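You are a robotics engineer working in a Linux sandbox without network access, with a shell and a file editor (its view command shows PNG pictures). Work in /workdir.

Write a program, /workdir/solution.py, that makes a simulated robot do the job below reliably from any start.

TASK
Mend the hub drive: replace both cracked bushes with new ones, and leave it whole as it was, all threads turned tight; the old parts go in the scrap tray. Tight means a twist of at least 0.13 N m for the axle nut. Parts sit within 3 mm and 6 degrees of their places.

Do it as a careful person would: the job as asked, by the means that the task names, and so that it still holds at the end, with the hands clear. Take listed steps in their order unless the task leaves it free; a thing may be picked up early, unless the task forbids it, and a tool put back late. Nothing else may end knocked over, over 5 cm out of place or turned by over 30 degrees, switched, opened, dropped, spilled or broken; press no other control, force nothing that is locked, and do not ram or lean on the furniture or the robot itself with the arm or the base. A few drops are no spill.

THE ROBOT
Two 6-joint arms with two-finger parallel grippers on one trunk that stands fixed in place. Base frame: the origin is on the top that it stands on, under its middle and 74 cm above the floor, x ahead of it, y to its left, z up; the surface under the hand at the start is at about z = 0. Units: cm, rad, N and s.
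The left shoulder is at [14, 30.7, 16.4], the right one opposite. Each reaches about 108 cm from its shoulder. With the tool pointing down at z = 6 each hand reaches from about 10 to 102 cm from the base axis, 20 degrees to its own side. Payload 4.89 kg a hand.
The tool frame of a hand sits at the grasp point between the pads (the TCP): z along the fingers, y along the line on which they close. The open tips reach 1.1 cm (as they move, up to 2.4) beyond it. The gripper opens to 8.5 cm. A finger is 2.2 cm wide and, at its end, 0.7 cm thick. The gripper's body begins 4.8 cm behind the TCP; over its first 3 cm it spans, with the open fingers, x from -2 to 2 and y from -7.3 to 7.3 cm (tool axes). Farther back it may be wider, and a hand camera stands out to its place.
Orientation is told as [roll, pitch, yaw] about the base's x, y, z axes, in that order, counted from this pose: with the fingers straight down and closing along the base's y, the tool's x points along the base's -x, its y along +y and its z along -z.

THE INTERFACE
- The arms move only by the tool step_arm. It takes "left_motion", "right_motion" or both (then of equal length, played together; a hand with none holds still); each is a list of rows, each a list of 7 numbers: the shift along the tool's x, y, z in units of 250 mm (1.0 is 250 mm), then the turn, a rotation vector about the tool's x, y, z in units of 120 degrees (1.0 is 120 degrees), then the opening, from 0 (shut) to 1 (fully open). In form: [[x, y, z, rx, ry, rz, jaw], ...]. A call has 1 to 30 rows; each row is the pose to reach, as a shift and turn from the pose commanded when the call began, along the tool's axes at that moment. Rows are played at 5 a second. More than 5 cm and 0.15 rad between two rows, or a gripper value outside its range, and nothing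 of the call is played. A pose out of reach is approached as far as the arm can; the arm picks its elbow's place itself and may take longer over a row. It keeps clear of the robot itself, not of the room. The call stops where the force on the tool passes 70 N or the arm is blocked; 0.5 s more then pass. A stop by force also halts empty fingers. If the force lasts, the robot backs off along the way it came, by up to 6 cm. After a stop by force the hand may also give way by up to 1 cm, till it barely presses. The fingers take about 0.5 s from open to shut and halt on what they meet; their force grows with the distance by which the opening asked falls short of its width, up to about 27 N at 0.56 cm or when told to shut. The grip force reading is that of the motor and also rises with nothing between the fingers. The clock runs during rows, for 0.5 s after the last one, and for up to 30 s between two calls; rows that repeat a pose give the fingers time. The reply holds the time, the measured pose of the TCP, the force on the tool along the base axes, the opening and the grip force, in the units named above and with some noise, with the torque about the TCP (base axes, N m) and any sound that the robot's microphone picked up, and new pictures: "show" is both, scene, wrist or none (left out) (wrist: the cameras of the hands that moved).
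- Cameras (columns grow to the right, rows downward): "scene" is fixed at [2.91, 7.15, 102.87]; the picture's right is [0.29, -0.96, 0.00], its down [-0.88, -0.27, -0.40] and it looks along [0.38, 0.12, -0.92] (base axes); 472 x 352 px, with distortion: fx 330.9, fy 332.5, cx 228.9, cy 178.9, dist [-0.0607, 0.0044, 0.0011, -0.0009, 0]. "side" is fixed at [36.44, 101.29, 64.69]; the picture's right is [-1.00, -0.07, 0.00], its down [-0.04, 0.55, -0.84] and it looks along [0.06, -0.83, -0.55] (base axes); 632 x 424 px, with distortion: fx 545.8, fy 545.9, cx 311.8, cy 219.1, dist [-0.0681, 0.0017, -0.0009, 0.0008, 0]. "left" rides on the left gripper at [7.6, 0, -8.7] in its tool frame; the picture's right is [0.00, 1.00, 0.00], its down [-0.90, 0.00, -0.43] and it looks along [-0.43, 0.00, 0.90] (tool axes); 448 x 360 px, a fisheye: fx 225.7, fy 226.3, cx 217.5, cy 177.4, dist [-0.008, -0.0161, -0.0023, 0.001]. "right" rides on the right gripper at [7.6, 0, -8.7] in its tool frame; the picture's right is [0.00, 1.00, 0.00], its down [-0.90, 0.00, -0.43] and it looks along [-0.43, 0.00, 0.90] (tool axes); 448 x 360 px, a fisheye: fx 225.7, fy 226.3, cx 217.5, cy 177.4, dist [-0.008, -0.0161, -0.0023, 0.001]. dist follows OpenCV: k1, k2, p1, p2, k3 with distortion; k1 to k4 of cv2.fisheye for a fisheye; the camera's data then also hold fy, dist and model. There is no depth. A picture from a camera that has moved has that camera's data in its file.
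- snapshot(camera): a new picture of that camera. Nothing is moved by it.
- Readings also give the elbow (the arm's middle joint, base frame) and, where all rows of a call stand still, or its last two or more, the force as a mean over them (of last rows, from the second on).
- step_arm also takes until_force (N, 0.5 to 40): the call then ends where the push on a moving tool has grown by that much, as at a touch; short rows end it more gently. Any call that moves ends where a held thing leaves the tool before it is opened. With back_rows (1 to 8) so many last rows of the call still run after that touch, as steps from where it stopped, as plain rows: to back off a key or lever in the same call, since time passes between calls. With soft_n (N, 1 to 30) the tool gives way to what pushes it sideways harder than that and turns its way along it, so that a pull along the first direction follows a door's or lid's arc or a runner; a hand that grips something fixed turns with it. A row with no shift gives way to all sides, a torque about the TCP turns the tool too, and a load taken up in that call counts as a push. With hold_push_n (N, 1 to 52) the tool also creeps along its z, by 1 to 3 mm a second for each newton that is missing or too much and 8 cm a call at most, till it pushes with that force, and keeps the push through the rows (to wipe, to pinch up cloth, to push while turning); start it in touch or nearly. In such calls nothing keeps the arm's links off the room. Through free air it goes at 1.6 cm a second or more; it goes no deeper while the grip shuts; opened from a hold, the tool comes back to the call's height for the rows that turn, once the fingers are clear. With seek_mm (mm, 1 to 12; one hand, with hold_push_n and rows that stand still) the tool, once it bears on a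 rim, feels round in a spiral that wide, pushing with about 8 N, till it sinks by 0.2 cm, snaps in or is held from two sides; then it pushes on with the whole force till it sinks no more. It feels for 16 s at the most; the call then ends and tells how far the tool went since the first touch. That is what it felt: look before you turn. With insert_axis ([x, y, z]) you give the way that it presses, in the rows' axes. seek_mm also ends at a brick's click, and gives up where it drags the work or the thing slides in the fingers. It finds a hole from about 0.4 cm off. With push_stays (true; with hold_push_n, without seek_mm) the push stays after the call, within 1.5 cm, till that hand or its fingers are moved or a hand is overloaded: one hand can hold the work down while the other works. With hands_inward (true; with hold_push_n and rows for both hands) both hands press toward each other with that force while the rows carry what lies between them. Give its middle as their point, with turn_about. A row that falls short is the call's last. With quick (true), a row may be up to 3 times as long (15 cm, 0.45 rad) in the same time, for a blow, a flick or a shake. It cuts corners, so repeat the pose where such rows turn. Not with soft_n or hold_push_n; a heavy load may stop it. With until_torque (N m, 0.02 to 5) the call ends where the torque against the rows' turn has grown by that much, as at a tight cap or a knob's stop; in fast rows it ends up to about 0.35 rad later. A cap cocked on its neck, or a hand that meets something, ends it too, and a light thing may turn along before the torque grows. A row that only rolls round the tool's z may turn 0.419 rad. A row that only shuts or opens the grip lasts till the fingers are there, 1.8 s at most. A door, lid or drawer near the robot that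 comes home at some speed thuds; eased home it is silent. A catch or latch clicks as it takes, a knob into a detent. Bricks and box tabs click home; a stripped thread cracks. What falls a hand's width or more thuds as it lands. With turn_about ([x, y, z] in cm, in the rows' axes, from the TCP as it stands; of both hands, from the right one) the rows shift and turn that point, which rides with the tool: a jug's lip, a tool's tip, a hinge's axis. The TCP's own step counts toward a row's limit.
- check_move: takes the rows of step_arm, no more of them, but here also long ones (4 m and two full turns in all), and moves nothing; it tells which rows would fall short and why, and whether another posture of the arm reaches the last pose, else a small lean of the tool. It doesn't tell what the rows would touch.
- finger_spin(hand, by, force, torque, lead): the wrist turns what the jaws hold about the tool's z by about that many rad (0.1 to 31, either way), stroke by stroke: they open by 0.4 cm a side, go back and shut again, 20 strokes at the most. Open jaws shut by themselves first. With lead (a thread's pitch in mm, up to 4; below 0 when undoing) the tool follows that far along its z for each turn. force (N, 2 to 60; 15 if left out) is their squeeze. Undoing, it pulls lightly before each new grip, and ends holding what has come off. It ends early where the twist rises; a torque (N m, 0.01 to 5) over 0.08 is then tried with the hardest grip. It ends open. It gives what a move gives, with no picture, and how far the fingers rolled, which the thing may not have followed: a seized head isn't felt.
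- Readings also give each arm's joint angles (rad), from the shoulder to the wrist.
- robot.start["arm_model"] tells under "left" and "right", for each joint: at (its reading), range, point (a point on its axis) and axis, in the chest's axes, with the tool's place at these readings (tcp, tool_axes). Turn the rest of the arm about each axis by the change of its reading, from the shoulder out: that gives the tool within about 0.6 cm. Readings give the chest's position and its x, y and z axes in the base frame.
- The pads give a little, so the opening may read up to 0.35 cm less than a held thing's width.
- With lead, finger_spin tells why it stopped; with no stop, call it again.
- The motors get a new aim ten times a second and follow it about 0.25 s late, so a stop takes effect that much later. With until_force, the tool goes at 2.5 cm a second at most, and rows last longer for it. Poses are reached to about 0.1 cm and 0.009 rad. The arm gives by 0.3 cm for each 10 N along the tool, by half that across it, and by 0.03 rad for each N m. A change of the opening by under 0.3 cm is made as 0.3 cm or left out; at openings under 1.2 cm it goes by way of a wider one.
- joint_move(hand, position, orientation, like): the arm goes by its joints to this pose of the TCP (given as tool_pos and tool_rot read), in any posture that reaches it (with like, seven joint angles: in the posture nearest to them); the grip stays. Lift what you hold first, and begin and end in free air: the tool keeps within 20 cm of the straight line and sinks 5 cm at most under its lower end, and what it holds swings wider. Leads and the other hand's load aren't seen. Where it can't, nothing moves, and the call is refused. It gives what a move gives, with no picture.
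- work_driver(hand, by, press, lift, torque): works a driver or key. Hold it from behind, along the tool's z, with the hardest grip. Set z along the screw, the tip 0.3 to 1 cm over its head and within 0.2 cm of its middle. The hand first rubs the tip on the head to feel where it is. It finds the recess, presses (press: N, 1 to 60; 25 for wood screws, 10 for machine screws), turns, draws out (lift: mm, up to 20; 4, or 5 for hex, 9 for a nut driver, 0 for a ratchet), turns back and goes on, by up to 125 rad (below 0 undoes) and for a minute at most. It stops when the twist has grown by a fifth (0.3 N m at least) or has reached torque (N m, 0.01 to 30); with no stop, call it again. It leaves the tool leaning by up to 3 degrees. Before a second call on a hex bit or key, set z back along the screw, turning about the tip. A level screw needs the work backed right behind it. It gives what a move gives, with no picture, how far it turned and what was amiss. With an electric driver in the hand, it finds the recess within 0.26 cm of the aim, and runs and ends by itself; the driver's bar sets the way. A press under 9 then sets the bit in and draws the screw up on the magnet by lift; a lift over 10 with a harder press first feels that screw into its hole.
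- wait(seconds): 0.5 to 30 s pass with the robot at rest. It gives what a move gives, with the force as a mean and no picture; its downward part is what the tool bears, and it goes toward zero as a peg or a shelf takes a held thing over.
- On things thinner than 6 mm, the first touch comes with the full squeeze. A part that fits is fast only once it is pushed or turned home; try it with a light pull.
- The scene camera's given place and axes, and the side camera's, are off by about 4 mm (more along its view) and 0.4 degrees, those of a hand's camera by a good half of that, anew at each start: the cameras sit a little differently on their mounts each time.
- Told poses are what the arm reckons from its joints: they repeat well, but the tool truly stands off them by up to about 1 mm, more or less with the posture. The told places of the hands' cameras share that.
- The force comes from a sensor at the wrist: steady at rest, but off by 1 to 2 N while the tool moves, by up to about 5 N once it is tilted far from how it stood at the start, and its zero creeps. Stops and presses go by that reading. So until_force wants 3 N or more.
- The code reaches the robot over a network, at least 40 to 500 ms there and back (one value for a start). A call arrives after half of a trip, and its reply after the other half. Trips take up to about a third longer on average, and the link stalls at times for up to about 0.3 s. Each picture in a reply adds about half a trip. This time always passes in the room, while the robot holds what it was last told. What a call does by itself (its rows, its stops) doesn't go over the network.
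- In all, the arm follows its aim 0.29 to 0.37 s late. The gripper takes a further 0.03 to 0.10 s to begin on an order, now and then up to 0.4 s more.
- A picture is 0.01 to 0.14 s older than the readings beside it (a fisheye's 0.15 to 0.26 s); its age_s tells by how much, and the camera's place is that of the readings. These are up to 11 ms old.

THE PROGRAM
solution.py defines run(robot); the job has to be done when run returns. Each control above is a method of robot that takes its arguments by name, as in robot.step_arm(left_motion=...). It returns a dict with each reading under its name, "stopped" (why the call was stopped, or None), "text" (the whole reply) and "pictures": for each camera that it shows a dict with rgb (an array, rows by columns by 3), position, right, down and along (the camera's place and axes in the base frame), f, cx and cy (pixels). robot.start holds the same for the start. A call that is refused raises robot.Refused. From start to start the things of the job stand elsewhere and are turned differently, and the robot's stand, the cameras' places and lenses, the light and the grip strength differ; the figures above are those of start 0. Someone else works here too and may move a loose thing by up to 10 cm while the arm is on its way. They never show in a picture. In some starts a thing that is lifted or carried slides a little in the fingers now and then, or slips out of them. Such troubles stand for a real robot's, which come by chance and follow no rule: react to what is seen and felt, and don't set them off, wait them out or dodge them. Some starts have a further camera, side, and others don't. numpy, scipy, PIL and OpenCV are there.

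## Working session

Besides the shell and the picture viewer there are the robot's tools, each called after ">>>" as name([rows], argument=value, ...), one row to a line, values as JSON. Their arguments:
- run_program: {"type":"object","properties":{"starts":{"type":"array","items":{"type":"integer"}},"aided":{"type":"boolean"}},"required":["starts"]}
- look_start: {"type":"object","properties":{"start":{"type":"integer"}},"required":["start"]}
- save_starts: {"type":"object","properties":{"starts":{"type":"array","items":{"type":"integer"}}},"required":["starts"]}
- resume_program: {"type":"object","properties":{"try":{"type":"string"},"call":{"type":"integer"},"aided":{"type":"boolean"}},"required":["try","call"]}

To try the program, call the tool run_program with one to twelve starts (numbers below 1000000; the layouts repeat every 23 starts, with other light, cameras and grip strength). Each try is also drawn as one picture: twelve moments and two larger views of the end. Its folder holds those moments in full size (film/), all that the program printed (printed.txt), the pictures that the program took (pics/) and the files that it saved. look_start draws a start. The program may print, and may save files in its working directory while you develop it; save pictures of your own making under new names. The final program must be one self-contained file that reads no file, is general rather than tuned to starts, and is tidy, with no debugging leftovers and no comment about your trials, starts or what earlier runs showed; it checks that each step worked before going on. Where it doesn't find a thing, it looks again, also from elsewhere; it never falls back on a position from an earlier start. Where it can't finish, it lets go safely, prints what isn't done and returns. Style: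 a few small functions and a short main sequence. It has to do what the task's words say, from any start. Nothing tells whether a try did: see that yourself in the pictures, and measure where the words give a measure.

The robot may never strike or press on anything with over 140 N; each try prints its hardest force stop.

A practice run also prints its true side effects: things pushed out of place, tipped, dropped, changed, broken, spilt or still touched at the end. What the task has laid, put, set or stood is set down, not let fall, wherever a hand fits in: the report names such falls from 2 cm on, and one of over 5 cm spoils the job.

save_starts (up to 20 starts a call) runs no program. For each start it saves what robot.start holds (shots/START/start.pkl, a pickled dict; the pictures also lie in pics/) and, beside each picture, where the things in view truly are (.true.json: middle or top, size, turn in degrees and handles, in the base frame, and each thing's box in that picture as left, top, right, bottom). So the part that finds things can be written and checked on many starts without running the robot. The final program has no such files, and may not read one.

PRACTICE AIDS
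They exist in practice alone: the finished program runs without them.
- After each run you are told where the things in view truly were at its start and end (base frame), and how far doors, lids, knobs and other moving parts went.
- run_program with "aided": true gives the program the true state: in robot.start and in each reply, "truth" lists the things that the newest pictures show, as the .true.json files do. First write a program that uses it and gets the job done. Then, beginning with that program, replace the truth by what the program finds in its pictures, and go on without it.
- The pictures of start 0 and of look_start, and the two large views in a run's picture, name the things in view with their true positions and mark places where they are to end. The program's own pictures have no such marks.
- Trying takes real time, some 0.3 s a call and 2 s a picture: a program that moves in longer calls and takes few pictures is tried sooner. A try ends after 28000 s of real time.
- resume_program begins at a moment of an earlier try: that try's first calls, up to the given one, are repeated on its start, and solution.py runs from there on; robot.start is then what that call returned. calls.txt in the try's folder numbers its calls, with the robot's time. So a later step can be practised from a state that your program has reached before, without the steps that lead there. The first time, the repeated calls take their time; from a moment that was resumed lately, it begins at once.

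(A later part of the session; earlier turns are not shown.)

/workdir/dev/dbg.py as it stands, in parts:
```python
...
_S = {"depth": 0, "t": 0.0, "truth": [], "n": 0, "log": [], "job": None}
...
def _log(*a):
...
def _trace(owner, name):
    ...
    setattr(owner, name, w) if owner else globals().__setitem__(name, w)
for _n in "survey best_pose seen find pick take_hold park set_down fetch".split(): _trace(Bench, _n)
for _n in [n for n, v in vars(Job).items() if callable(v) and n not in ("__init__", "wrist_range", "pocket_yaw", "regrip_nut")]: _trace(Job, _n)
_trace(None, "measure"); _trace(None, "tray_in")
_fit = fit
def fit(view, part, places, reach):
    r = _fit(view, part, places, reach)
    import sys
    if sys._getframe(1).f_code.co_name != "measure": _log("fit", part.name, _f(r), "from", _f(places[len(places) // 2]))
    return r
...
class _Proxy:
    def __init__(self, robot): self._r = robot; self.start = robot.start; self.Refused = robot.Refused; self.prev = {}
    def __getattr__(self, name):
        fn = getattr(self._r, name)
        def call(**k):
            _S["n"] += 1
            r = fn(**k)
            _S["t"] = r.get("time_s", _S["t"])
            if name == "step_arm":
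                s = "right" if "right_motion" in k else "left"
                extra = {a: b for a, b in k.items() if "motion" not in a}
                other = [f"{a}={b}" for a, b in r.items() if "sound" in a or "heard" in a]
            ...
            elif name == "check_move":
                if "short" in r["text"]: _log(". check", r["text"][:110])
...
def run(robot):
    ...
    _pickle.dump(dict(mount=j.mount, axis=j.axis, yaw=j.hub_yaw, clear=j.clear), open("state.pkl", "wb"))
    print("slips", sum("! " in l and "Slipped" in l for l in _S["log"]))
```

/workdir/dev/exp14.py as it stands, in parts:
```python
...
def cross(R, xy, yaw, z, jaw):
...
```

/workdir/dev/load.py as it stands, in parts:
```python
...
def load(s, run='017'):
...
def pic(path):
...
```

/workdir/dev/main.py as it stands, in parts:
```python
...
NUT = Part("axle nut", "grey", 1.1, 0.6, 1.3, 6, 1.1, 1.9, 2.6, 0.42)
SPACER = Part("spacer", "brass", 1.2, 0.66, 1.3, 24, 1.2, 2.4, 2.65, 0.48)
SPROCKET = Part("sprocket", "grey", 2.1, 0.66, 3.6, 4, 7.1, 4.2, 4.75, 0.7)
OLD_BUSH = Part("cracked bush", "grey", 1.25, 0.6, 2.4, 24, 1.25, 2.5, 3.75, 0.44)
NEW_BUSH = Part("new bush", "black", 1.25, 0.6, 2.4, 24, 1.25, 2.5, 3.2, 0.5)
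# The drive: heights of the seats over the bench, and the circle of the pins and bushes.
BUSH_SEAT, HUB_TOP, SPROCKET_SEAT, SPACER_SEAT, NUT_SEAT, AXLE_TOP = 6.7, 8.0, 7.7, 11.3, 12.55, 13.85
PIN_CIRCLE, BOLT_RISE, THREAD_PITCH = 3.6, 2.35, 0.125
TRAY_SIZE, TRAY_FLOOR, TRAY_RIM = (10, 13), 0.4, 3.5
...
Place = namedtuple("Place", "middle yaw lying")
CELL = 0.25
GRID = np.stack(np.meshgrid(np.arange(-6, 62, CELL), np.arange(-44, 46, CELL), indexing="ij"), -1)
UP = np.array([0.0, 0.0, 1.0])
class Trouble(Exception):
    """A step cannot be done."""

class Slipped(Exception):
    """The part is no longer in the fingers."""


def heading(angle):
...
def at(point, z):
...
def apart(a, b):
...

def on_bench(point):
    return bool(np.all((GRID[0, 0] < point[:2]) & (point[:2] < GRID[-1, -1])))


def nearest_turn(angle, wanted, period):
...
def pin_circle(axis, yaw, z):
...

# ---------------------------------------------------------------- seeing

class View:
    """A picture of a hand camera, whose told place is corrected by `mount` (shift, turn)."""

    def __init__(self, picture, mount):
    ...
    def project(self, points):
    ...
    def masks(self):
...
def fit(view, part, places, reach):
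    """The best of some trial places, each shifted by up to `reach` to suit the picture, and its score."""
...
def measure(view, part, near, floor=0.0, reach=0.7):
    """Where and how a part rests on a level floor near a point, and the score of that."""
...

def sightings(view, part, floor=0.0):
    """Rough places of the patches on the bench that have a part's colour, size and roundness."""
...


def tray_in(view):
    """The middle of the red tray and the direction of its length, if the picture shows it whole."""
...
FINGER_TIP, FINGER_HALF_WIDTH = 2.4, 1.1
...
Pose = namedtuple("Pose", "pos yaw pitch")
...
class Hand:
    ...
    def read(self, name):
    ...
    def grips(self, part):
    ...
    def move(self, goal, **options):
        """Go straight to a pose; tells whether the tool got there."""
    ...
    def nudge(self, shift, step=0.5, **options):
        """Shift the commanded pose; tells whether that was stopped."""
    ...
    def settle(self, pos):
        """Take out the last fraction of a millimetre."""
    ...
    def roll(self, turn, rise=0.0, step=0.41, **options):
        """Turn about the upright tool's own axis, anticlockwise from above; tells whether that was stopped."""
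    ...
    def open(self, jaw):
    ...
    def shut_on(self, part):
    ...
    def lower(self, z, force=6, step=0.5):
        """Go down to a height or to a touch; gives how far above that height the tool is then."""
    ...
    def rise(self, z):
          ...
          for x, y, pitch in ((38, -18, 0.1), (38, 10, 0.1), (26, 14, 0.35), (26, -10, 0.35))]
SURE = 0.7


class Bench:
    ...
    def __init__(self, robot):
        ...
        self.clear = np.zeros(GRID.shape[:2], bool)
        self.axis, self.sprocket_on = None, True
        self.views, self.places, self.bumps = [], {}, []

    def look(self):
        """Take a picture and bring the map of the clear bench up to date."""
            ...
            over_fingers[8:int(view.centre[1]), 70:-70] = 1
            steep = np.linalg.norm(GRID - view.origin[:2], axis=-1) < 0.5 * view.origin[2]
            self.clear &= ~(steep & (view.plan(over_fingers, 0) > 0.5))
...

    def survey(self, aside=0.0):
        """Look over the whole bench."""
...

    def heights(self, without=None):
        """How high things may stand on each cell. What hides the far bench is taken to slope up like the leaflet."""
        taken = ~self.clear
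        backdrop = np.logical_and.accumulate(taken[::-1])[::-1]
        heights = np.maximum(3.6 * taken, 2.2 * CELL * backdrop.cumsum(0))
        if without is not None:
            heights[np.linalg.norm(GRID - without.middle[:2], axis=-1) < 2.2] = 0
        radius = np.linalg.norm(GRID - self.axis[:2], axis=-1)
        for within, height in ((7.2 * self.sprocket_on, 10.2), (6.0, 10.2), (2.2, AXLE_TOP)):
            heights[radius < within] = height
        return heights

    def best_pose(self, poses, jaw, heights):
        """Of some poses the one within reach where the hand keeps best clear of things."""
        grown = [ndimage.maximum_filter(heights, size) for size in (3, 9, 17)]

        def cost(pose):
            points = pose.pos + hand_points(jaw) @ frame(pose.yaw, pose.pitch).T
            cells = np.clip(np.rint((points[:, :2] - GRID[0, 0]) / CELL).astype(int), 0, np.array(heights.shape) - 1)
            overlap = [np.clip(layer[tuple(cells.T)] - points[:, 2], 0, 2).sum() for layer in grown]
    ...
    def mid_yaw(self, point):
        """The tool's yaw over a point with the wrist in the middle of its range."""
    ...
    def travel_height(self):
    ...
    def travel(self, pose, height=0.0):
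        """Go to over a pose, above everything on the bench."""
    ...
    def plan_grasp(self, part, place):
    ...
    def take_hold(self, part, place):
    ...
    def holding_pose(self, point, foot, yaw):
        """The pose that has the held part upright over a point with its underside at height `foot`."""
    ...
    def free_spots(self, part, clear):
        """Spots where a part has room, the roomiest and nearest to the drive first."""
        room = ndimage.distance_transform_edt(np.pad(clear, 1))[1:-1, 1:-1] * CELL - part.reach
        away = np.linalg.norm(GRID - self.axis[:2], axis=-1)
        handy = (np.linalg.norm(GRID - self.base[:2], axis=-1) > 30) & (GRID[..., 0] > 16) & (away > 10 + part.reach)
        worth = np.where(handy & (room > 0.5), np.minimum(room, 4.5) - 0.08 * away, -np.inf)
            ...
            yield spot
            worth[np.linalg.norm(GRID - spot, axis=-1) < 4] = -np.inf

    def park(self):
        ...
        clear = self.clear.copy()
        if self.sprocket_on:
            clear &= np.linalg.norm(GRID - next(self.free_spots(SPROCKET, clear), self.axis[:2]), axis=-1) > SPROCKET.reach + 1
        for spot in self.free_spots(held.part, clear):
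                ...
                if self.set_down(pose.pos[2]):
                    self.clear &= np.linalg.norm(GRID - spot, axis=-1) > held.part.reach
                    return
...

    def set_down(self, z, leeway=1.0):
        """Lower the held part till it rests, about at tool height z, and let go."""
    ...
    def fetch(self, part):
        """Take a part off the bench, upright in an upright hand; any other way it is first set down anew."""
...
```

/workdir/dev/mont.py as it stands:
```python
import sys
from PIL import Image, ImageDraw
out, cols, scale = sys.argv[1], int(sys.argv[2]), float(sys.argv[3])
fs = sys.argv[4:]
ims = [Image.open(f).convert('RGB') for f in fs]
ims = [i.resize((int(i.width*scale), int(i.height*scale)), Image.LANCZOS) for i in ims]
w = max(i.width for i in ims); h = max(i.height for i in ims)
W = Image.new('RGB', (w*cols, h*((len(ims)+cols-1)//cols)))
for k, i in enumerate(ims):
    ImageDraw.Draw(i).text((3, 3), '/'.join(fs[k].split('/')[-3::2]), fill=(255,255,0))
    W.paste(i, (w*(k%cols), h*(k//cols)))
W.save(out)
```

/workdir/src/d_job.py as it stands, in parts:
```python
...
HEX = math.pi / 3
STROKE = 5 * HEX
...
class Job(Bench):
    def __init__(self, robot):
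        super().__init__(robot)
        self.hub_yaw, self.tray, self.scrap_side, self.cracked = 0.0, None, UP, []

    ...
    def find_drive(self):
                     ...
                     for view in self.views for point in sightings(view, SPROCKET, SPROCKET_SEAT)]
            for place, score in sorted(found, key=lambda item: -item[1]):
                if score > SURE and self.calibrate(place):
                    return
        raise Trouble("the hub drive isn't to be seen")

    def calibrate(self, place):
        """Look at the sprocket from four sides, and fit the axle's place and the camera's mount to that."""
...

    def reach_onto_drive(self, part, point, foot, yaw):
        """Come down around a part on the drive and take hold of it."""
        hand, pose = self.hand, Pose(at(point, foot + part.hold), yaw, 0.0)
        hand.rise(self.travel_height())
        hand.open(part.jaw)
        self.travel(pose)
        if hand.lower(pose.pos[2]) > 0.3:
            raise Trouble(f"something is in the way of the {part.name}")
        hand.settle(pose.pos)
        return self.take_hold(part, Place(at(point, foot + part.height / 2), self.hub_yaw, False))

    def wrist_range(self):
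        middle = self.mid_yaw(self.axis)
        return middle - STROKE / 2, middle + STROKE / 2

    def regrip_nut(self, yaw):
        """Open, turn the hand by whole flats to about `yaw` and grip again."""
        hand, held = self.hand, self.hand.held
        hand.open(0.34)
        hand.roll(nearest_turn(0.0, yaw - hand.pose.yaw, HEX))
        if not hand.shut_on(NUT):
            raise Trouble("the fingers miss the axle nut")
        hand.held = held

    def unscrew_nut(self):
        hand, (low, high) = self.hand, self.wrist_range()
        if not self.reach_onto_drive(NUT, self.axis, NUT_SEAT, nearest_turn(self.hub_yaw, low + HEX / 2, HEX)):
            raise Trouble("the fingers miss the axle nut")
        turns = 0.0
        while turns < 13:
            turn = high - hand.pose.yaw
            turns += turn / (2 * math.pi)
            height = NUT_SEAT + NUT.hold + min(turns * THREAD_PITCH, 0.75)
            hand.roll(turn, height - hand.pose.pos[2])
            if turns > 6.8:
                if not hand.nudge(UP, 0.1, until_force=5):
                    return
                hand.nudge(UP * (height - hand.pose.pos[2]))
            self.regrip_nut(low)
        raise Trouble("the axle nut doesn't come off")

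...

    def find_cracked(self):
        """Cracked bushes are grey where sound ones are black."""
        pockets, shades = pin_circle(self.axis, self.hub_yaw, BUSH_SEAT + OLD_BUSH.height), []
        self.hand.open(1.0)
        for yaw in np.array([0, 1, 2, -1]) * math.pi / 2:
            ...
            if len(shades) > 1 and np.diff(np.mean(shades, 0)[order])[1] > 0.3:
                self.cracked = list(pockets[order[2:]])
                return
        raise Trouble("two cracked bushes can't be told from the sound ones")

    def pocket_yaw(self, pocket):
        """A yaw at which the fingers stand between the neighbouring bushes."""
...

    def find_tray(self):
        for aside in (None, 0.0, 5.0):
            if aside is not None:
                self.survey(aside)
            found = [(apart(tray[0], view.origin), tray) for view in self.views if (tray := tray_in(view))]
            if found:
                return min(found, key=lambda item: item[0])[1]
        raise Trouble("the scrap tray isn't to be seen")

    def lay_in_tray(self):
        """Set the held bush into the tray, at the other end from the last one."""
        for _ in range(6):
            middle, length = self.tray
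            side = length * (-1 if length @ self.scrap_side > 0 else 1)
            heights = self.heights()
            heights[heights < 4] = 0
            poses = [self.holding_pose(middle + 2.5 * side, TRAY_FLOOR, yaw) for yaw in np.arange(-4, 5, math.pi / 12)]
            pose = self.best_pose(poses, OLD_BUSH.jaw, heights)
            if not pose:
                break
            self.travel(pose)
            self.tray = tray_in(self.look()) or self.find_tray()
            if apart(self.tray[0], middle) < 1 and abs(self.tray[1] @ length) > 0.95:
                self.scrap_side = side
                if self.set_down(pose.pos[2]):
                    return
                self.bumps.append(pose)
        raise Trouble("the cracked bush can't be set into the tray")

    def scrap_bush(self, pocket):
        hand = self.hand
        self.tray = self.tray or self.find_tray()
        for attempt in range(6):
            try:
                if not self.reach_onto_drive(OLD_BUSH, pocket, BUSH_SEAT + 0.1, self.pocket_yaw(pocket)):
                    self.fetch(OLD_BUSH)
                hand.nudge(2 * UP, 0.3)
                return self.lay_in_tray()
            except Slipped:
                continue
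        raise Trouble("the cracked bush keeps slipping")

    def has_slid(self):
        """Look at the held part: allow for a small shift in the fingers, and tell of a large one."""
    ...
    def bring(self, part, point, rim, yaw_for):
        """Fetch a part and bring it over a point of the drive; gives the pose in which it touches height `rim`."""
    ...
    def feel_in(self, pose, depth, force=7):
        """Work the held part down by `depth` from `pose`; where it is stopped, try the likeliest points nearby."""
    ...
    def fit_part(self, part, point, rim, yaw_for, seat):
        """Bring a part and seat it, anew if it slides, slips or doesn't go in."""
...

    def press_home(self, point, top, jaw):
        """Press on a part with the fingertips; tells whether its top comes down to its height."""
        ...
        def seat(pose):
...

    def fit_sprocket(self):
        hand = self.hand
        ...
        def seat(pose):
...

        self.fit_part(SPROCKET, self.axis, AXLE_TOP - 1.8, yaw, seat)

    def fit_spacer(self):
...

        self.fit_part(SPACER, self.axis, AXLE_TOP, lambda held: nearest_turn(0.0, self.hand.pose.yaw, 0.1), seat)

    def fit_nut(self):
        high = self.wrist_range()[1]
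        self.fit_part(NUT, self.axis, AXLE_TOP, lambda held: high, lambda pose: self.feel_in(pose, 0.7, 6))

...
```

```bash
cd /workdir; for s in 11 15; do grep -B7 -A14 "! [a-z_]* Slipped" runs/023_start$s/log.txt | grep -v "measure\|best_pose \[" | cut -c1-150 | head -48; echo; done
```

```text
 248   472       . r [42.64, 12.91, 5.8] [-0.009, 0.0, -2.916] F [-0.6, -0.1, 0.2] Tz 0.01 gap 3.59  
 249   475       . r [42.64, 12.93, 2.61] [-0.009, 0.0, -2.916] F [-0.1, 0.7, 0.4] Tz 0.0 gap 3.59 {'until_force': 6} 
 249   475       > take_hold axle nut Pl([42.63 12.93  0.65],4.42,False)
 250   476        . r [42.63, 12.93, 2.61] [-0.005, 0.009, -2.917] F [-0.1, 0.5, 0.3] Tz 0.0 gap 1.91  
 250   476       < take_hold True
 250   476      < pick True
 251   478    ! bring Slipped 
 251   478    > bring axle nut [31.49  3.03  0.  ] 13.85 fn
 251   478     > fetch axle nut
 251   478      > pick axle nut
 251   478       > find axle nut
 252   478        < best_pose Po([42.55 12.95  2.6 ],3.36,0)
 253   479        . r [42.65, 12.93, 17.23] [-0.005, 0.009, -2.917] F [0.0, 0.4, -0.7] Tz -0.01 gap 0.0  
 254   480        . r [42.56, 12.94, 17.21] [0.0, -0.004, -2.916] F [0.1, 0.0, -0.3] Tz 0.0 gap 0.0  
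 255   481        . r [42.57, 12.94, 17.26] [0.0, -0.004, -2.925] F [0.0, 0.2, -0.3] Tz -0.01 gap 3.59  
 256   481        . PIC 256
 256   481        . TRUE axle nut (45.0, 11.2, 0.7) 24.0 0
 256   481        > seen axle nut [view] [42.55 12.95  0.65]
 256   481        < seen [Pl([44.95 11.29  0.65],0.92,False)]

  94   194   . r [31.5, 2.96, 19.62] [-0.005, -0.005, 0.454] F [0.0, -0.2, -4.2] Tz 0.0 gap 4.22 {'until_force': 25} 
  94   194   > park
  95   194    < best_pose Po([ 19.45 -14.52   4.76],0.45,-0.00)
  96   196    . r [19.33, -14.47, 19.6] [0.0, 0.0, 0.445] F [0.1, 0.5, -4.6] Tz 0.0 gap 4.22  
  96   196    > set_down 4.76
  97   199    ! set_down Slipped 
  97   199   ! park Slipped 
  97   199   > reach_onto_drive sprocket [31.52  3.01  0.  ] 7.70 0.45
  98   200    . r [19.35, -14.5, 17.28] [0.0, 0.0, 0.445] F [0.2, -0.4, -0.3] Tz -0.01 gap 0.0  
  99   201    . r [19.35, -14.5, 17.27] [0.0, 0.0, 0.445] F [0.2, 0.0, 0.0] Tz 0.0 gap 5.97  
 100   204    . r [31.48, 3.05, 17.25] [0.0, 0.0, 0.445] F [0.4, -0.4, -0.1] Tz 0.0 gap 5.97  
 101   206    . r [31.48, 3.06, 12.44] [0.0, 0.0, 0.445] F [0.5, 0.2, 0.3] Tz 0.01 gap 5.97 {'until_force': 6} 
 102   208    . r [31.51, 2.96, 12.45] [0.0, 0.0, 0.445] F [0.5, 0.5, 0.4] Tz 0.01 gap 5.97  
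 103   209    . r [31.5, 2.96, 12.45] [0.0, 0.0, 0.445] F [0.6, 0.6, 0.4] Tz 0.0 gap 5.97  
 104   210    . r [31.5, 2.96, 12.45] [0.0, 0.0, 0.445] F [0.4, 0.5, 0.4] Tz 0.0 gap 5.97  
 104   210    > take_hold sprocket Pl([31.52  3.01  9.5 ],0.00,False)
 105   211     . r [31.58, 3.04, 12.48] [0.002, 0.0, 0.445] F [0.1, 0.9, 0.7] Tz 0.11 gap 1.22  
 106   213     . r [31.58, 3.04, 12.47] [0.002, 0.0, 0.445] F [0.3, 0.2, 0.6] Tz 0.0 gap 5.97  
 106   213    < take_hold False
 106   213   < reach_onto_drive False
 106   213 > swap_bushes
```

```bash
cd /workdir && awk '$1>=158' runs/023_start13/log.txt | grep -v "best_pose \[" | cut -c1-150 | grep -v " \. r " | head -40; python dev/mont.py /tmp/m.png 3 1.0 $(ls runs/023_start13/pics/*right.png | tail -8)
```

```text
 160   386         . PIC 160
 160   386         . TRUE new bush (34.1, 0.5, 7.9) -29.0 0
 162   390         . PIC 162
 164   393         . PIC 164
 166   396         . PIC 166
 166   396        > seen new bush [view,view,view,view] [31.48  3.01  0.  ]
 166   396         < measure [Pl([40.63  5.99  1.2 ],0.00,False),0.99]
 166   396         < measure [Pl([40.73  5.97  1.2 ],0.00,False),0.95]
 166   396         < measure [Pl([40.71  6.04  1.2 ],0.00,False),0.99]
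 166   396        < seen [Pl([40.63  5.99  1.2 ],0.00,False)]
 167   396        < best_pose Po([41.23  6.15  3.2 ],0.26,0.30)
 170   402        . PIC 170
 170   402        > seen new bush [view] [40.63  5.99  1.2 ]
 170   402        < seen []
 170   402        > survey 5.00
 174   410         . PIC 174
 176   414         . PIC 176
 178   417         . PIC 178
 180   421         . PIC 180
 180   421        > seen new bush [view,view,view,view] [31.48  3.01  0.  ]
 180   421         < measure [Pl([40.92  6.07  1.25],1.30,True),0.96]
 180   421         < measure [Pl([40.77  6.03  1.2 ],0.00,False),0.97]
 180   421         < measure [Pl([41.11  6.13  1.2 ],0.00,False),0.75]
 180   421        < seen [Pl([40.77  6.03  1.2 ],0.00,False)]
 181   421        < best_pose Po([41.37  6.19  3.2 ],0.26,0.30)
 184   427        . PIC 184
 184   427        > seen new bush [view] [40.77  6.03  1.2 ]
 184   427        < seen []
 184   427       ! find Trouble no new bush is to be found within reach
 184   427      ! pick Trouble no new bush is to be found within reach
 184   427     ! fetch Trouble no new bush is to be found within reach
 184   427    ! bring Trouble no new bush is to be found within reach
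 184   427   ! fit_part Trouble no new bush is to be found within reach
 184   427  ! fit_bush Trouble no new bush is to be found within reach
 184   427 ! swap_bushes Trouble no new bush is to be found within reach
 184   427 > withdraw
 185   431 mount [np.float64(-0.0598), np.float64(0.14264), np.float64(-0.2825), np.float64(-0.00781), np.float64(0.0006), np.float64(0.00027)] axis [
```

View /tmp/m.png

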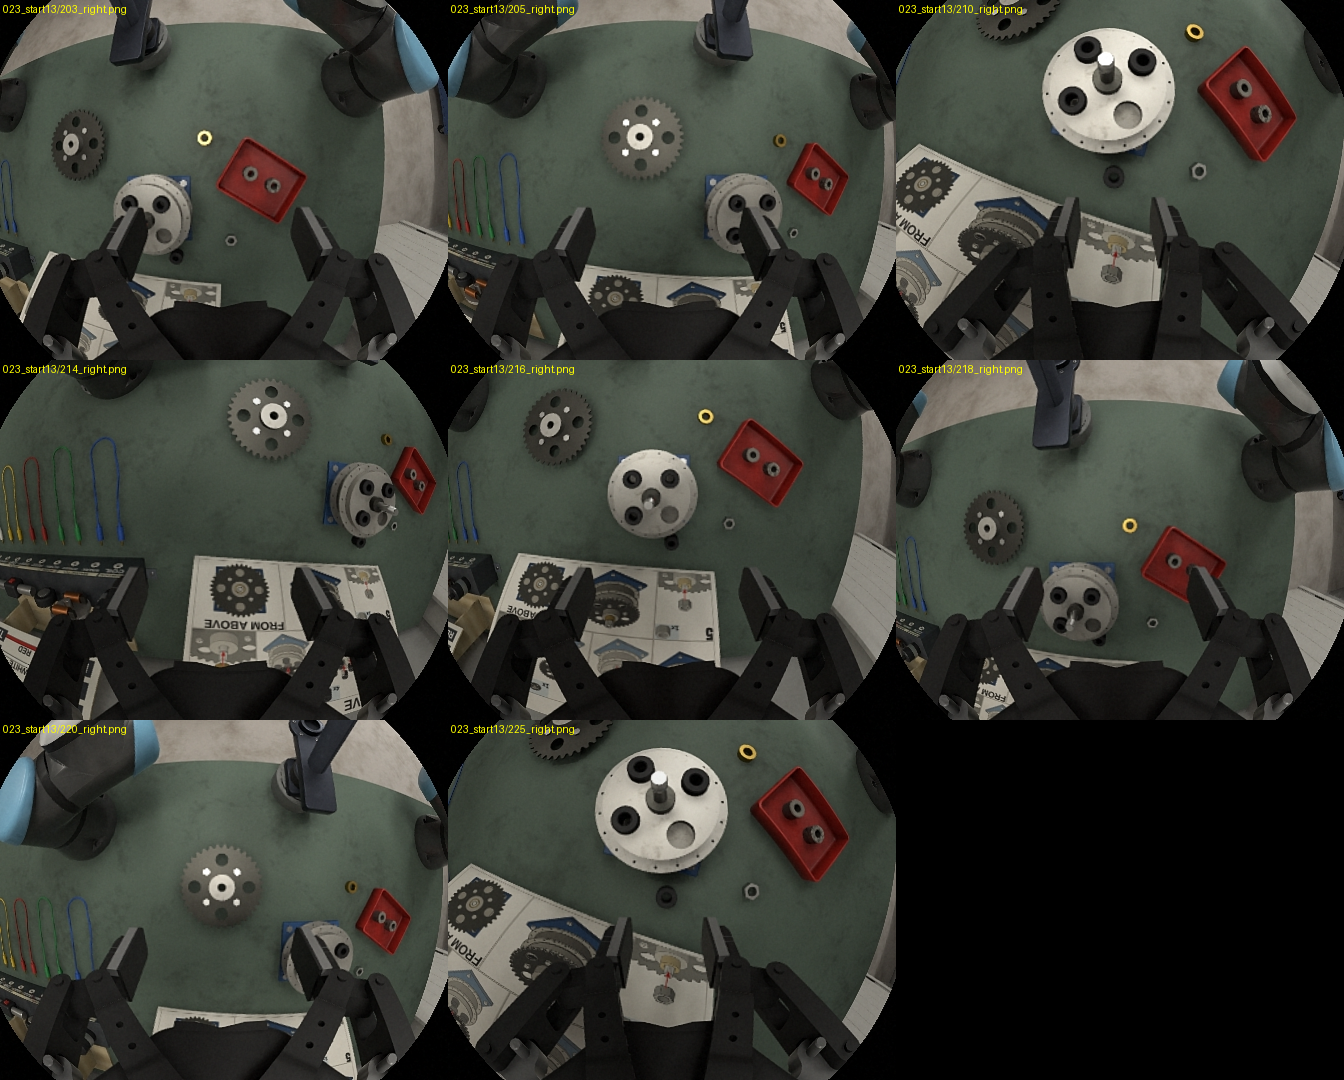

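```bash
cd /workdir && cat dev/load.py | head -30; cat > dev/t_sight.py <<'EOF'
import sys,pickle; sys.path.insert(0,'dev')
from main import *
from load import pic
def view(run,n):
    return View(pic(f'runs/{run}/pics/{n:03d}_right.png'), pickle.load(open(f'runs/{run}/state.pkl','rb'))['mount'])
if __name__=='__main__':
  for run,n,p in (('023_start13',210,(40.7,6,1.2)),('023_start13',225,(40.7,6,1.2))):
    v=view(run,n); px=v.project(np.array(p)).astype(int); print(px)
    sl=(slice(px[1]-16,px[1]+17,4),slice(px[0]-16,px[0]+17,4))
    np.set_printoptions(precision=2,suppress=True,linewidth=200)
    print(v.masks['shade'][sl]); print(v.masks['bench'][sl]*1+2*v.masks['black'][sl]); print(measure(v,NEW_BUSH,np.array(p)))
EOF
python dev/t_sight.py
```

```text
import pickle, glob, numpy as np
STARTS=[0,1,2,5,6,8,9,13,14,17,18,21]
def load(s, run='017'):
    return pickle.load(open(f'/workdir/runs/{run}_start{s}/shots.pkl','rb'))
import json
from PIL import Image
def pic(path):
    j=json.load(open(path+'.json'))
    j={k:(np.array(v) if isinstance(v,list) else v) for k,v in j.items()}
    j['rgb']=np.array(Image.open(path+'.png').convert('RGB'))
    return jTraceback (most recent call last):
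  File "/workdir/dev/t_sight.py", line 8, in <module>
    v=view(run,n); px=v.project(np.array(p)).astype(int); print(px)
  File "/workdir/dev/t_sight.py", line 5, in view
    return View(pic(f'runs/{run}/pics/{n:03d}_right.png'), pickle.load(open(f'runs/{run}/state.pkl','rb'))['mount'])
                ~~~^^^^^^^^^^^^^^^^^^^^^^^^^^^^^^^^^^^^^^
  File "/workdir/dev/load.py", line 8, in pic
    j=json.load(open(path+'.json'))
                ~~~~^^^^^^^^^^^^^^
FileNotFoundError: [Errno 2] No such file or directory: 'runs/023_start13/pics/210_right.png.json'
```

```bash
cd /workdir && sed -i 's/_right.png'"'"'), pickle/_right'"'"'), pickle/' dev/t_sight.py && python dev/t_sight.py
```

```text
[217 176]
[[-0.02 -0.13 -0.27 -0.38 -0.39 -0.4  -0.38 -0.35 -0.3 ]
 [ 0.05  0.03 -0.01 -0.13 -0.39 -0.28 -0.09 -0.05 -0.02]
 [ 0.07  0.05 -0.13 -0.44 -0.39 -0.49 -0.16  0.07  0.09]
 [ 0.08  0.06 -0.27 -0.34 -0.45 -0.37 -0.36  0.04  0.08]
 [ 0.07  0.02 -0.32 -0.66 -0.55 -0.65 -0.35 -0.06  0.05]
 [ 0.05  0.03 -0.36 -0.71 -1.17 -0.95 -0.38 -0.05  0.04]
 [ 0.06  0.02 -0.22 -0.4  -0.44 -0.4  -0.35 -0.02  0.03]
 [ 0.06  0.04 -0.01 -0.16 -0.27 -0.25 -0.05 -0.01  0.02]
 [ 0.06  0.05  0.03 -0.    0.    0.01  0.02  0.05  0.06]]
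[[1 1 1 1 1 1 1 1 1]
 [1 1 1 1 1 1 1 1 1]
 [1 1 1 2 2 2 1 1 1]
 [1 1 0 0 2 2 2 1 1]
 [1 1 0 2 1 2 2 1 1]
 [1 1 2 2 2 2 2 1 1]
 [1 1 1 2 2 2 0 1 1]
 [1 1 1 1 1 1 1 1 1]
 [1 1 1 1 1 1 1 1 1]]
(Place(middle=array([40.68,  6.02,  1.2 ]), yaw=0.0, lying=False), np.float64(0.8945479824033351))
[218 176]
[[-0.05 -0.15 -0.27 -0.37 -0.44 -0.43 -0.35 -0.32 -0.3 ]
 [ 0.06  0.04 -0.   -0.15 -0.36 -0.24 -0.1  -0.07 -0.04]
 [ 0.09  0.07 -0.16 -0.61 -0.49 -0.57 -0.14  0.07  0.09]
 [ 0.09  0.06 -0.39 -0.33 -0.48 -0.37 -0.29  0.05  0.09]
 [ 0.07  0.   -0.38 -0.61 -0.55 -0.69 -0.34 -0.02  0.05]
 [ 0.05 -0.01 -0.41 -0.89 -1.22 -1.04 -0.4  -0.04  0.04]
 [ 0.07  0.02 -0.29 -0.41 -0.46 -0.43 -0.4  -0.02  0.04]
 [ 0.06  0.03 -0.02 -0.18 -0.29 -0.23 -0.07  0.    0.03]
 [ 0.06  0.03  0.01 -0.02 -0.    0.02  0.02  0.04  0.07]]
[[1 1 1 1 1 1 1 1 1]
 [1 1 1 1 1 1 1 1 1]
 [1 1 1 2 2 2 1 1 1]
 [1 1 2 0 2 2 0 1 1]
 [1 1 2 2 1 2 0 1 1]
 [1 1 2 2 2 2 2 1 1]
 [1 1 1 2 2 2 1 1 1]
 [1 1 1 1 1 1 1 1 1]
 [1 1 1 1 1 1 1 1 1]]
(Place(middle=array([40.66,  5.99,  1.2 ]), yaw=0.0, lying=False), np.float64(0.9048492232174347))
```

```bash
cd /workdir && for r in 020_start7 023_start11 023_start15; do grep -m1 -B1 "! [a-z_]* Slipped" runs/$r/log.txt | cut -c1-260; done; grep -h -B1 "< take_hold True" runs/02[03]_start*/log.txt | grep -o "gap [0-9.]*" | sort | uniq -c | awk '{printf "%s:%s ", $3,$1}'; echo; grep -h "TRUE chain" runs/023_start15/log.txt; sed -n 118,124p runs/023_start15/calls.txt | cut -c1-250
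```

```text
 144   317     . r [46.12, 12.4, 10.43] [-0.003, 0.0, 0.782] F [0.3, -0.8, -0.3] Tz 0.0 gap 0.0  STOP stopped in row 5 (right hand): the held thing left the tool; the commanded pose is now the measured one
 144   317    ! bring Slipped 
 251   478     . r [42.65, 12.95, 14.52] [-0.005, 0.009, -2.917] F [-0.2, 0.4, -0.2] Tz -0.02 gap 0.0  STOP stopped in row 7 (right hand): the held thing left the tool; the commanded pose is now the measured one
 251   478    ! bring Slipped 
  97   199     . r [19.35, -14.49, 13.9] [0.0, 0.0, 0.445] F [0.5, 0.0, 0.3] Tz 0.01 gap 0.0 {'until_force': 9} STOP stopped in row 3 (right hand): the held thing left the tool; the commanded pose is now the measured one heard=thud
  97   199    ! set_down Slipped 
1.86:2 1.87:4 1.88:8 1.89:10 1.91:8 1.92:6 1.93:2 2.03:2 2.05:2 2.07:8 2.08:5 2.11:4 2.12:7 2.13:2 2.15:6 2.16:19 2.18:1 2.2:8 2.21:4 2.22:1 2.23:1 2.24:3 2.25:2 2.26:2 2.28:1 2.29:1 2.3:1 2.31:4 2.32:7 2.33:1 2.35:2 2.37:4 2.38:1 2.39:4 2.4:10 2.41:1 2.42:2 4.03:5 4.04:4 4.05:6 4.06:2 4.07:1 4.12:7 4.13:2 4.19:1 4.2:7 4.21:3 4.22:1 
   7    11   . TRUE chain sprocket (31.5, 3.0, 9.5) -90.0 0
 110   217   . TRUE chain sprocket (19.8, -13.9, 1.8) -89.0 0
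 217   403      . TRUE chain sprocket (31.5, 3.0, 16.6) -90.0 1
118 231.4 s step_arm
119 232.6 s step_arm
120 234.8 s step_arm
121 234.9 s check_move
122 236.6 s step_arm
123 239.1 s step_arm
124 239.2 s snapshot
```

```bash
cd /workdir && cat > dev/moved.py <<'EOF'
import re,sys,glob,numpy as np
for d in sorted(sum([glob.glob(f'runs/{r}_start*') for r in sys.argv[1:]],[])):
    seen={}
    for l in open(d+'/log.txt'):
        m=re.search(r'^\s*(\d+).*TRUE ([a-z ]+) \(([-\d.]+), ([-\d.]+), ([-\d.]+)\)',l)
        if m and float(m[5])<2.5:
            p=np.array([float(m[3]),float(m[4])])
            q=seen.setdefault(m[2],[])
            if all(np.linalg.norm(p-o[1])>0.5 for o in q): q.append((int(m[1]),p))
    for k,q in seen.items():
        if len(q)>(2 if 'bush' in k else 1): print(d,k,[(n,*p.tolist()) for n,p in q])
EOF
python dev/moved.py 020 023
```

```text
runs/020_start3 chain sprocket [(100, 18.7, -14.2), (235, 42.9, -18.6)]
runs/020_start5 axle spacer [(100, 40.5, -11.2), (221, 41.4, -17.5)]
runs/020_start8 new bush [(7, 18.4, -21.3), (7, 22.4, -13.1), (206, 33.1, -8.7)]
runs/023_start1 axle nut [(115, 28.6, 32.8), (269, 21.5, 34.0)]
runs/023_start10 axle nut [(101, 39.9, 20.7), (264, 20.2, 7.9), (282, 37.9, 19.7)]
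runs/023_start10 chain sprocket [(101, 17.8, -8.9), (196, 12.4, -15.4)]
runs/023_start11 axle nut [(99, 42.6, 12.9), (256, 45.0, 11.2)]
runs/023_start12 axle nut [(105, 29.0, -8.0), (268, 20.2, -5.1)]
runs/023_start16 chain sprocket [(101, 33.5, -14.7), (204, 24.3, -12.1)]
runs/023_start17 new bush [(7, 20.3, -26.7), (7, 23.2, -15.3), (141, 14.7, -17.9), (241, 31.5, -8.4)]
runs/023_start9 new bush [(8, 17.4, 4.9), (8, 20.2, -14.3), (183, 12.8, -14.1)]
```

```bash
cd /workdir && python - <<'EOF'
def edit(p):
    global s, path
    path=p; s=open(p).read()
def save(): open(path,'w').write(s)
def swap(name, nxt, new):
    global s
    old=s[s.index(f"    def {name}("):s.index(f"    def {nxt}(")]
    s=s.replace(old,new)
def rep(a,b):
    global s
    assert a in s, a
    s=s.replace(a,b)

edit('src/a_vision.py')
rep("PIN_CIRCLE, BOLT_RISE, THREAD_PITCH = 3.6, 2.35, 0.125","PIN_CIRCLE, DISC_RISE, BOLT_RISE, THREAD_PITCH = 3.6, 2.15, 2.35, 0.125")
rep('''class Slipped(Exception):''','''class Lost(Trouble):
    """A part is nowhere to be found."""


class Slipped(Exception):''')
rep('''def on_bench(point):''','''def distances(point):
    return np.linalg.norm(GRID - point[:2], axis=-1)


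def on_bench(point):''')
rep('''def sightings(view, part, floor=0.0):''','''def distinct(found, near):
    """Of some places and their scores the sure ones, each once, the nearest first."""
    places = []
    for place, score in sorted(found, key=lambda item: -item[1]):
        if score > SURE and all(apart(place.middle, other.middle) > 2 for other in places):
            places.append(place)
    return sorted(places, key=lambda place: apart(place.middle, near))


def sightings(view, part, floor=0.0):''')
rep('''# ---------------------------------------------------------------- seeing
''','''# ---------------------------------------------------------------- seeing

SURE = 0.7

''')
save()

edit('src/c_bench.py')
rep("SURE = 0.7\n","")
rep('''        self.axis, self.sprocket_on = None, True
''','''        self.axis, self.hub_yaw, self.sprocket_on, self.tray = None, 0.0, True, None
''')
rep("steep = np.linalg.norm(GRID - view.origin[:2], axis=-1) < 0.5 * view.origin[2]","steep = distances(view.origin) < 0.5 * view.origin[2]")
swap("heights","best_pose",'''    def heights(self, without=None):
        """How high things may stand on each cell. What hides the far bench is taken to slope up like the leaflet."""
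        taken = ~self.clear
        backdrop = np.logical_and.accumulate(taken[::-1])[::-1]
        heights = np.maximum(3.6 * taken, 2.2 * CELL * backdrop.cumsum(0))
        if without is not None:
            heights[distances(without.middle) < 2.2] = 0
        if self.tray:
            middle, length = self.tray
            beyond = (abs((GRID - middle[:2]) @ np.array([np.cross(length, UP), length]).T[:2]) - np.divide(TRAY_SIZE, 2)).max(-1)
            heights = np.where(beyond < -0.7, TRAY_FLOOR, np.where(beyond < 0.2, TRAY_RIM, heights))
        discs = [(self.axis, 6.2, HUB_TOP), *((pocket, 1.3, BUSH_TOP) for pocket in pin_circle(self.axis, self.hub_yaw, 0))]
        if self.sprocket_on:
            discs += [(self.axis, SPROCKET.reach, SPROCKET_SEAT + DISC_RISE), (self.axis, SPROCKET.radius, SPACER_SEAT)]
        for middle, radius, height in discs + [(self.axis, 1.3, AXLE_TOP)]:
            heights[distances(middle) < radius] = height
        return heights

''')
swap("seen","pick",'''    def find_tray(self):
        for aside in (None, 0.0, 5.0):
            if aside is not None:
                self.survey(aside)
            found = [(apart(tray[0], view.origin), tray) for view in self.views if (tray := tray_in(view))]
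            if found:
                return min(found, key=lambda item: item[0])[1]
        raise Trouble("the scrap tray isn't to be seen")

    @staticmethod
    def seen(part, views, near):
        """The places where some pictures show a part on the bench, the nearest first."""
        return distinct([measure(view, part, point, reach=0.4 * part.reach)
                         for view in views for point in sightings(view, part)], near)

    def rummage(self, part, middle, floor):
        """The places of a part on a level floor round a point, told by its shape alone from three sides."""
        self.hand.rise(max(self.travel_height(), floor + 11))
        self.hand.open(1.0)
        views = []
        for yaw in self.mid_yaw(middle) + np.array([-2.1, 0.0, 2.1]):
            self.hand.move(Pose(at(middle, max(self.travel_height(), floor + 11)) + 4 * heading(yaw), yaw, 0.0))
            views.append(self.look())
        spots = [middle + (x, y, 0) for x in range(-6, 7, 2) for y in range(-6, 7, 2) if math.hypot(x, y) < 7]
        found = [measure(view, part, spot, floor, 1.1) for view in views for spot in spots]
        return distinct([(place, np.median([fit(view, part, [place], 0.2)[1] for view in views]))
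                         for place, score in found if score > SURE], middle)

    def floors(self, part):
        """The middles and heights of the things onto which a small part may have fallen."""
        if part is not SPROCKET:
            yield self.axis, SPROCKET_SEAT + DISC_RISE if self.sprocket_on else HUB_TOP
            if not self.sprocket_on and SPROCKET in self.places:
                yield self.places[SPROCKET].middle, DISC_RISE
            if part is not OLD_BUSH:
                self.tray = self.find_tray()
                yield self.tray[0], TRAY_FLOOR

    def guesses(self, part):
        """Where a part may be: where it last was, then what new looks show."""
        last = self.places.pop(part, None)
        near = self.axis if last is None else last.middle
        if last is None:
            yield from self.seen(part, self.views, near)
        else:
            for middle, floor in self.floors(part):
                if apart(middle, near) < 7:
                    yield from self.rummage(part, middle, floor)
            yield last
        for aside in (0.0, 5.0):
            self.survey(aside)
            yield from self.seen(part, self.views, near)
            for middle, floor in self.floors(part):
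                yield from self.rummage(part, middle, floor)

    def find(self, part):
        """Look for a part from close above."""
        for guess in self.guesses(part):
            pose = self.plan_grasp(part, guess)
            if pose:
                self.travel(pose)
                self.hand.open(part.jaw)
                view, floor = self.look(), guess.middle[2] - (part.width if guess.lying else part.height) / 2
                place, score = measure(view, part, guess.middle, floor, 0.4 * part.reach)
                for place in [place] if score > 0.8 else self.seen(part, [view], guess.middle):
                    return place._replace(yaw=nearest_turn(place.yaw, guess.yaw, math.pi if place.lying else 2 * math.pi / part.sides))
        raise Lost(f"no {part.name} is to be found within reach")

    def note_fall(self, part):
        """Begin the next search for a part under the hand."""
        self.places[part] = Place(at(self.hand.pose.pos, part.height / 2), 0.0, False)

''')
rep("away = np.linalg.norm(GRID - self.axis[:2], axis=-1)\n","away = distances(self.axis)\n")
rep("(np.linalg.norm(GRID - self.base[:2], axis=-1) > 30)","(distances(self.base) > 30)")
rep("worth[np.linalg.norm(GRID - spot, axis=-1) < 4]","worth[distances(spot) < 4]")
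rep("clear &= np.linalg.norm(GRID - next(self.free_spots(SPROCKET, clear), self.axis[:2]), axis=-1) > SPROCKET.reach + 1","clear &= distances(next(self.free_spots(SPROCKET, clear), self.axis)) > SPROCKET.reach + 1")
rep("self.clear &= np.linalg.norm(GRID - spot, axis=-1) > held.part.reach","self.clear &= distances(spot) > held.part.reach")
rep("        if self.sprocket_on:\n            clear &=","        if self.sprocket_on and held.part is not SPROCKET:\n            clear &=")
save()

edit('src/a_vision.py')
rep("BUSH_SEAT, HUB_TOP, SPROCKET_SEAT, SPACER_SEAT, NUT_SEAT, AXLE_TOP = 6.7, 8.0, 7.7, 11.3, 12.55, 13.85",
"BUSH_SEAT, HUB_TOP, BUSH_TOP = 6.7, 8.0, 9.1\nSPROCKET_SEAT, SPACER_SEAT, NUT_SEAT, AXLE_TOP = 7.7, 11.3, 12.55, 13.85")
save()

edit('src/d_job.py')
rep("self.hub_yaw, self.tray, self.scrap_side, self.cracked = 0.0, None, UP, []","self.scrap_side = UP")
rep('''            for place, score in sorted(found, key=lambda item: -item[1]):
                if score > SURE and self.calibrate(place):
                    return
''','''            if any(score > SURE and self.calibrate(place) for place, score in sorted(found, key=lambda item: -item[1])):
                return
''')
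swap("reach_onto_drive","find_cracked",'''    def reach_onto_drive(self, part, point, foot, yaw):
        """Come down around a part on the drive, as far as the fingers get, and take hold of it."""
        hand, pose = self.hand, Pose(at(point, foot + part.hold), yaw, 0.0)
        hand.rise(self.travel_height())
        hand.open(part.jaw)
        self.travel(pose)
        if hand.lower(pose.pos[2]) > 0.3:
            hand.rise(hand.pose.pos[2] + 0.4)
        hand.settle(at(point, hand.pose.pos[2]))
        return self.take_hold(part, self.place_in_hand(part))

    def place_in_hand(self, part):
        return Place(self.hand.pose.pos - UP * (part.hold - part.height / 2), self.hub_yaw, False)

    def wrist_range(self):
        middle = self.mid_yaw(self.axis)
        return middle - STROKE / 2, middle + STROKE / 2

    def regrip_nut(self, yaw):
        """Open, turn the hand by whole flats to about `yaw` and grip again."""
        hand = self.hand
        hand.open(0.34)
        hand.roll(nearest_turn(0.0, yaw - hand.pose.yaw, HEX))
        if not hand.shut_on(NUT):
            raise Trouble("the fingers miss the axle nut")

    def unscrew_nut(self):
        """Turn the nut stroke by stroke till it follows a light pull."""
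        hand, (low, high) = self.hand, self.wrist_range()
        if not self.reach_onto_drive(NUT, self.axis, NUT_SEAT, nearest_turn(self.hub_yaw, low + HEX / 2, HEX)):
            raise Trouble("the fingers miss the axle nut")
        turns, hand.held = 0.0, None
        while turns < 13:
            turn = high - hand.pose.yaw
            turns += turn / (2 * math.pi)
            height = NUT_SEAT + NUT.hold + min(turns * THREAD_PITCH, 0.75)
            hand.roll(turn, height - hand.pose.pos[2])
            if turns > 6.8:
                if not hand.nudge(UP, 0.1, until_force=5) or not hand.grips(NUT):
                    return self.take_hold(NUT, self.place_in_hand(NUT)._replace(yaw=hand.pose.yaw))
                hand.nudge(UP * (height - hand.pose.pos[2]))
            self.regrip_nut(low)
        raise Trouble("the axle nut doesn't come off")

    def take_off(self, part, point, foot, put_away):
        """Lift a part off the drive and put it away. If it slips, take it from where it has fallen."""
        hand, over_seat = self.hand, True
        for _ in range(6):
            try:
                if hand.held or over_seat and self.reach_onto_drive(part, point, foot, self.yaw_at(point)):
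                    if hand.nudge(2.5 * UP, 0.25, until_force=45):
                        hand.held = None
                        raise Trouble(f"the {part.name} is stuck")
                    self.sprocket_on &= part is not SPROCKET
                else:
                    self.fetch(part)
                return put_away()
            except Slipped:
                self.note_fall(part)
                over_seat = apart(hand.pose.pos, point) < 6
        raise Trouble(f"the {part.name} keeps slipping")

    def yaw_at(self, point):
        """A yaw for the hand over a seat; at a pocket, the fingers stand between the neighbouring bushes."""
        if apart(point, self.axis) < 1:
            return nearest_turn(self.hand.pose.yaw, self.mid_yaw(self.axis), math.pi)
        return nearest_turn(math.atan2(*(point - self.axis)[1::-1]), self.mid_yaw(self.axis), math.pi)

    def strip_drive(self):
        self.unscrew_nut()
        for part, foot in ((NUT, NUT_SEAT + 0.75), (SPACER, SPACER_SEAT), (SPROCKET, SPROCKET_SEAT)):
            self.take_off(part, self.axis, foot, self.park)

''')
rep('''        """Cracked bushes are grey where sound ones are black."""
        pockets, shades = pin_circle(self.axis, self.hub_yaw, BUSH_SEAT + OLD_BUSH.height), []
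''','''        """The pockets of the two cracked bushes, which are grey where sound ones are black."""
        pockets, shades = pin_circle(self.axis, self.hub_yaw, BUSH_TOP), []
''')
rep('''                self.cracked = list(pockets[order[2:]])
                return
''','''                return pockets[order[2:]]
''')
swap("pocket_yaw","has_slid",'''    def lay_in_tray(self):
        """Set the held bush into the tray, at the other end from the last one."""
        self.tray = self.tray or self.find_tray()
        for _ in range(6):
            middle, length = self.tray
            side = length * (-1 if length @ self.scrap_side > 0 else 1)
            poses = [self.holding_pose(middle + reach * side, TRAY_FLOOR, yaw)
                     for reach in (2.5, 1.2) for yaw in np.arange(-4, 5, math.pi / 12)]
            pose = (self.best_pose(poses[:len(poses) // 2], OLD_BUSH.jaw, self.heights())
                    or self.best_pose(poses[len(poses) // 2:], OLD_BUSH.jaw, self.heights()))
            if not pose:
                self.scrap_side = side
                continue
            self.travel(pose)
            self.tray = tray_in(self.look()) or self.find_tray()
            if apart(self.tray[0], middle) < 1 and abs(self.tray[1] @ length) > 0.95:
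                self.scrap_side = side
                if self.set_down(pose.pos[2]):
                    return
                self.bumps.append(pose)
        raise Trouble("the cracked bush can't be set into the tray")

    def scrap_bush(self, pocket, count):
        """Take out a cracked bush, which makes `count` in the tray. A lost one doesn't hold up the rest."""
        try:
            self.take_off(OLD_BUSH, pocket, BUSH_SEAT + 0.1, self.lay_in_tray)
        except Lost:
            if len(self.rummage(OLD_BUSH, self.find_tray()[0], TRAY_FLOOR)) < count:
                print("Not done: a cracked bush has fallen and isn't to be seen in the scrap tray.")
        self.places.pop(OLD_BUSH, None)

''')
swap("fit_part","press_home",'''    def fit_part(self, part, point, rim, foot, yaw_for, seat):
        """Bring a part and seat it, anew if it slides, slips or doesn't go in."""
        for _ in range(8):
            try:
                pose = self.bring(part, point, rim, yaw_for)
                if pose and seat(pose):
                    return self.places.pop(part)
            except Slipped:
                self.note_fall(part)
            if self.hand.held or apart(self.hand.pose.pos, point) < 3:
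                self.take_off(part, point, foot, self.park)
        raise Trouble(f"the {part.name} doesn't go into its place")

''')
swap("press_home","fit_sprocket",'''    def press_home(self, pocket):
        """Press on a bush with the shut fingers; tells whether it comes down to its height."""
        hand = self.hand
        hand.open(OLD_BUSH.jaw)
        hand.rise(BUSH_TOP + 1.5 + FINGER_TIP)
        hand.open(0.0)
        hand.nudge(at(pocket - hand.pose.pos, 0.0))
        home = any(hand.lower(BUSH_TOP + FINGER_TIP - 0.9, force, step=0.15) < 1.05 for force in (14, 25, 38))
        hand.rise(self.travel_height())
        return home

    def swap_bushes(self):
        pockets = self.find_cracked()
        for count, pocket in enumerate(pockets, 1):
            self.scrap_bush(pocket, count)
        for pocket in pockets:
            self.fit_part(NEW_BUSH, pocket, HUB_TOP, BUSH_SEAT + 0.7, lambda held: self.yaw_at(pocket),
                          lambda pose: self.feel_in(pose, 0.6) and self.press_home(pocket))
            self.views = []

''')
rep("self.fit_part(SPROCKET, self.axis, AXLE_TOP - 1.8, yaw, seat)","self.fit_part(SPROCKET, self.axis, AXLE_TOP - 1.8, SPROCKET_SEAT, yaw, seat)")
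rep("self.fit_part(SPACER, self.axis, AXLE_TOP, lambda held: nearest_turn(0.0, self.hand.pose.yaw, 0.1), seat)","self.fit_part(SPACER, self.axis, AXLE_TOP, SPACER_SEAT, lambda held: self.yaw_at(self.axis), seat)")
rep("self.fit_part(NUT, self.axis, AXLE_TOP, lambda held: high,","self.fit_part(NUT, self.axis, AXLE_TOP, NUT_SEAT + 0.75, lambda held: high,")
rep('''        turns = 0.0
        while turns < 11:
''','''        turns = 0.0
        self.regrip_nut(high)
        while turns < 11:
''')
save()

edit('dev/dbg.py')
rep('"survey best_pose seen find pick take_hold park set_down fetch"','"survey best_pose seen rummage find pick take_hold park set_down fetch"')
rep('"pocket_yaw"','"yaw_at", "place_in_hand"')
rep('_trace(None, "measure"); ','')
rep('''!= "measure": _log''','''in ("pick", "has_slid"): _log''')
rep('''            r = fn(**k)
''','''            held = _S["job"].hand.held
            if INJECT and name == "step_arm" and held and "right_motion" in k:
                rows = k["right_motion"]
                if len(rows) > 3 and self.rng.random() < INJECT * len(rows):
                    i = int(self.rng.integers(1, len(rows) - 1))
                    gap = held.part.width / 8.5 + 0.12
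                    _log("INJECT", held.part.name, i, len(rows))
                    last = rows[i + 1]
                    k["right_motion"] = rows[:i] + [rows[i][:6] + [gap]] + [last[:6] + [gap]] * 2
                    k["right_motion"] = k["right_motion"][:30]
                    fn(**k)
                    k = {"right_motion": [[0.0] * 7]}
            r = fn(**k)
''')
rep("self.prev = {}\n","self.prev = {}; self.rng = np.random.default_rng(int(abs(sum(robot.start['right_tool_pos'])) * 100 + robot.start['pictures']['right']['f'] * 100) + SEED)\n")
rep('''    print("slips", sum("! " in l and "Slipped" in l for l in _S["log"]))''','''    print("injected", sum("INJECT" in l for l in _S["log"]), "slips", sum("left the tool" in l for l in _S["log"]))''')
save()
EOF
cat > dev/build.sh <<'EOF'
#!/bin/bash
cd /workdir
cat src/a_vision.py src/b_hand.py src/c_bench.py src/d_job.py > dev/main.py
if [ "$1" = final ]; then cp dev/main.py solution.py; else (cat dev/main.py; echo "INJECT, SEED = ${1:-0}, ${2:-0}"; cat dev/dbg.py) > solution.py; fi
python -c "import solution" && wc -l dev/main.py; rm -rf __pycache__
EOF
cat > dev/calls.sh <<'EOF'
#!/bin/bash
awk -v a=$2 -v b=$3 '$1>=a && $1<=b' runs/$1/log.txt | grep -v "best_pose \[" | sed 's/STOP stopped in row/ST/; s/(right hand): the force on the tool changed.*//; s/(right hand): the held thing left.*/LEFT/; s/{.until_force.: \([0-9]*\)}/uf\1/; s/  */ /g' | cut -c1-${4:-170}
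EOF
dev/build.sh 0.005 0; python -m pyflakes dev/main.py 2>/dev/null | head
```

```text
984 dev/main.py
```

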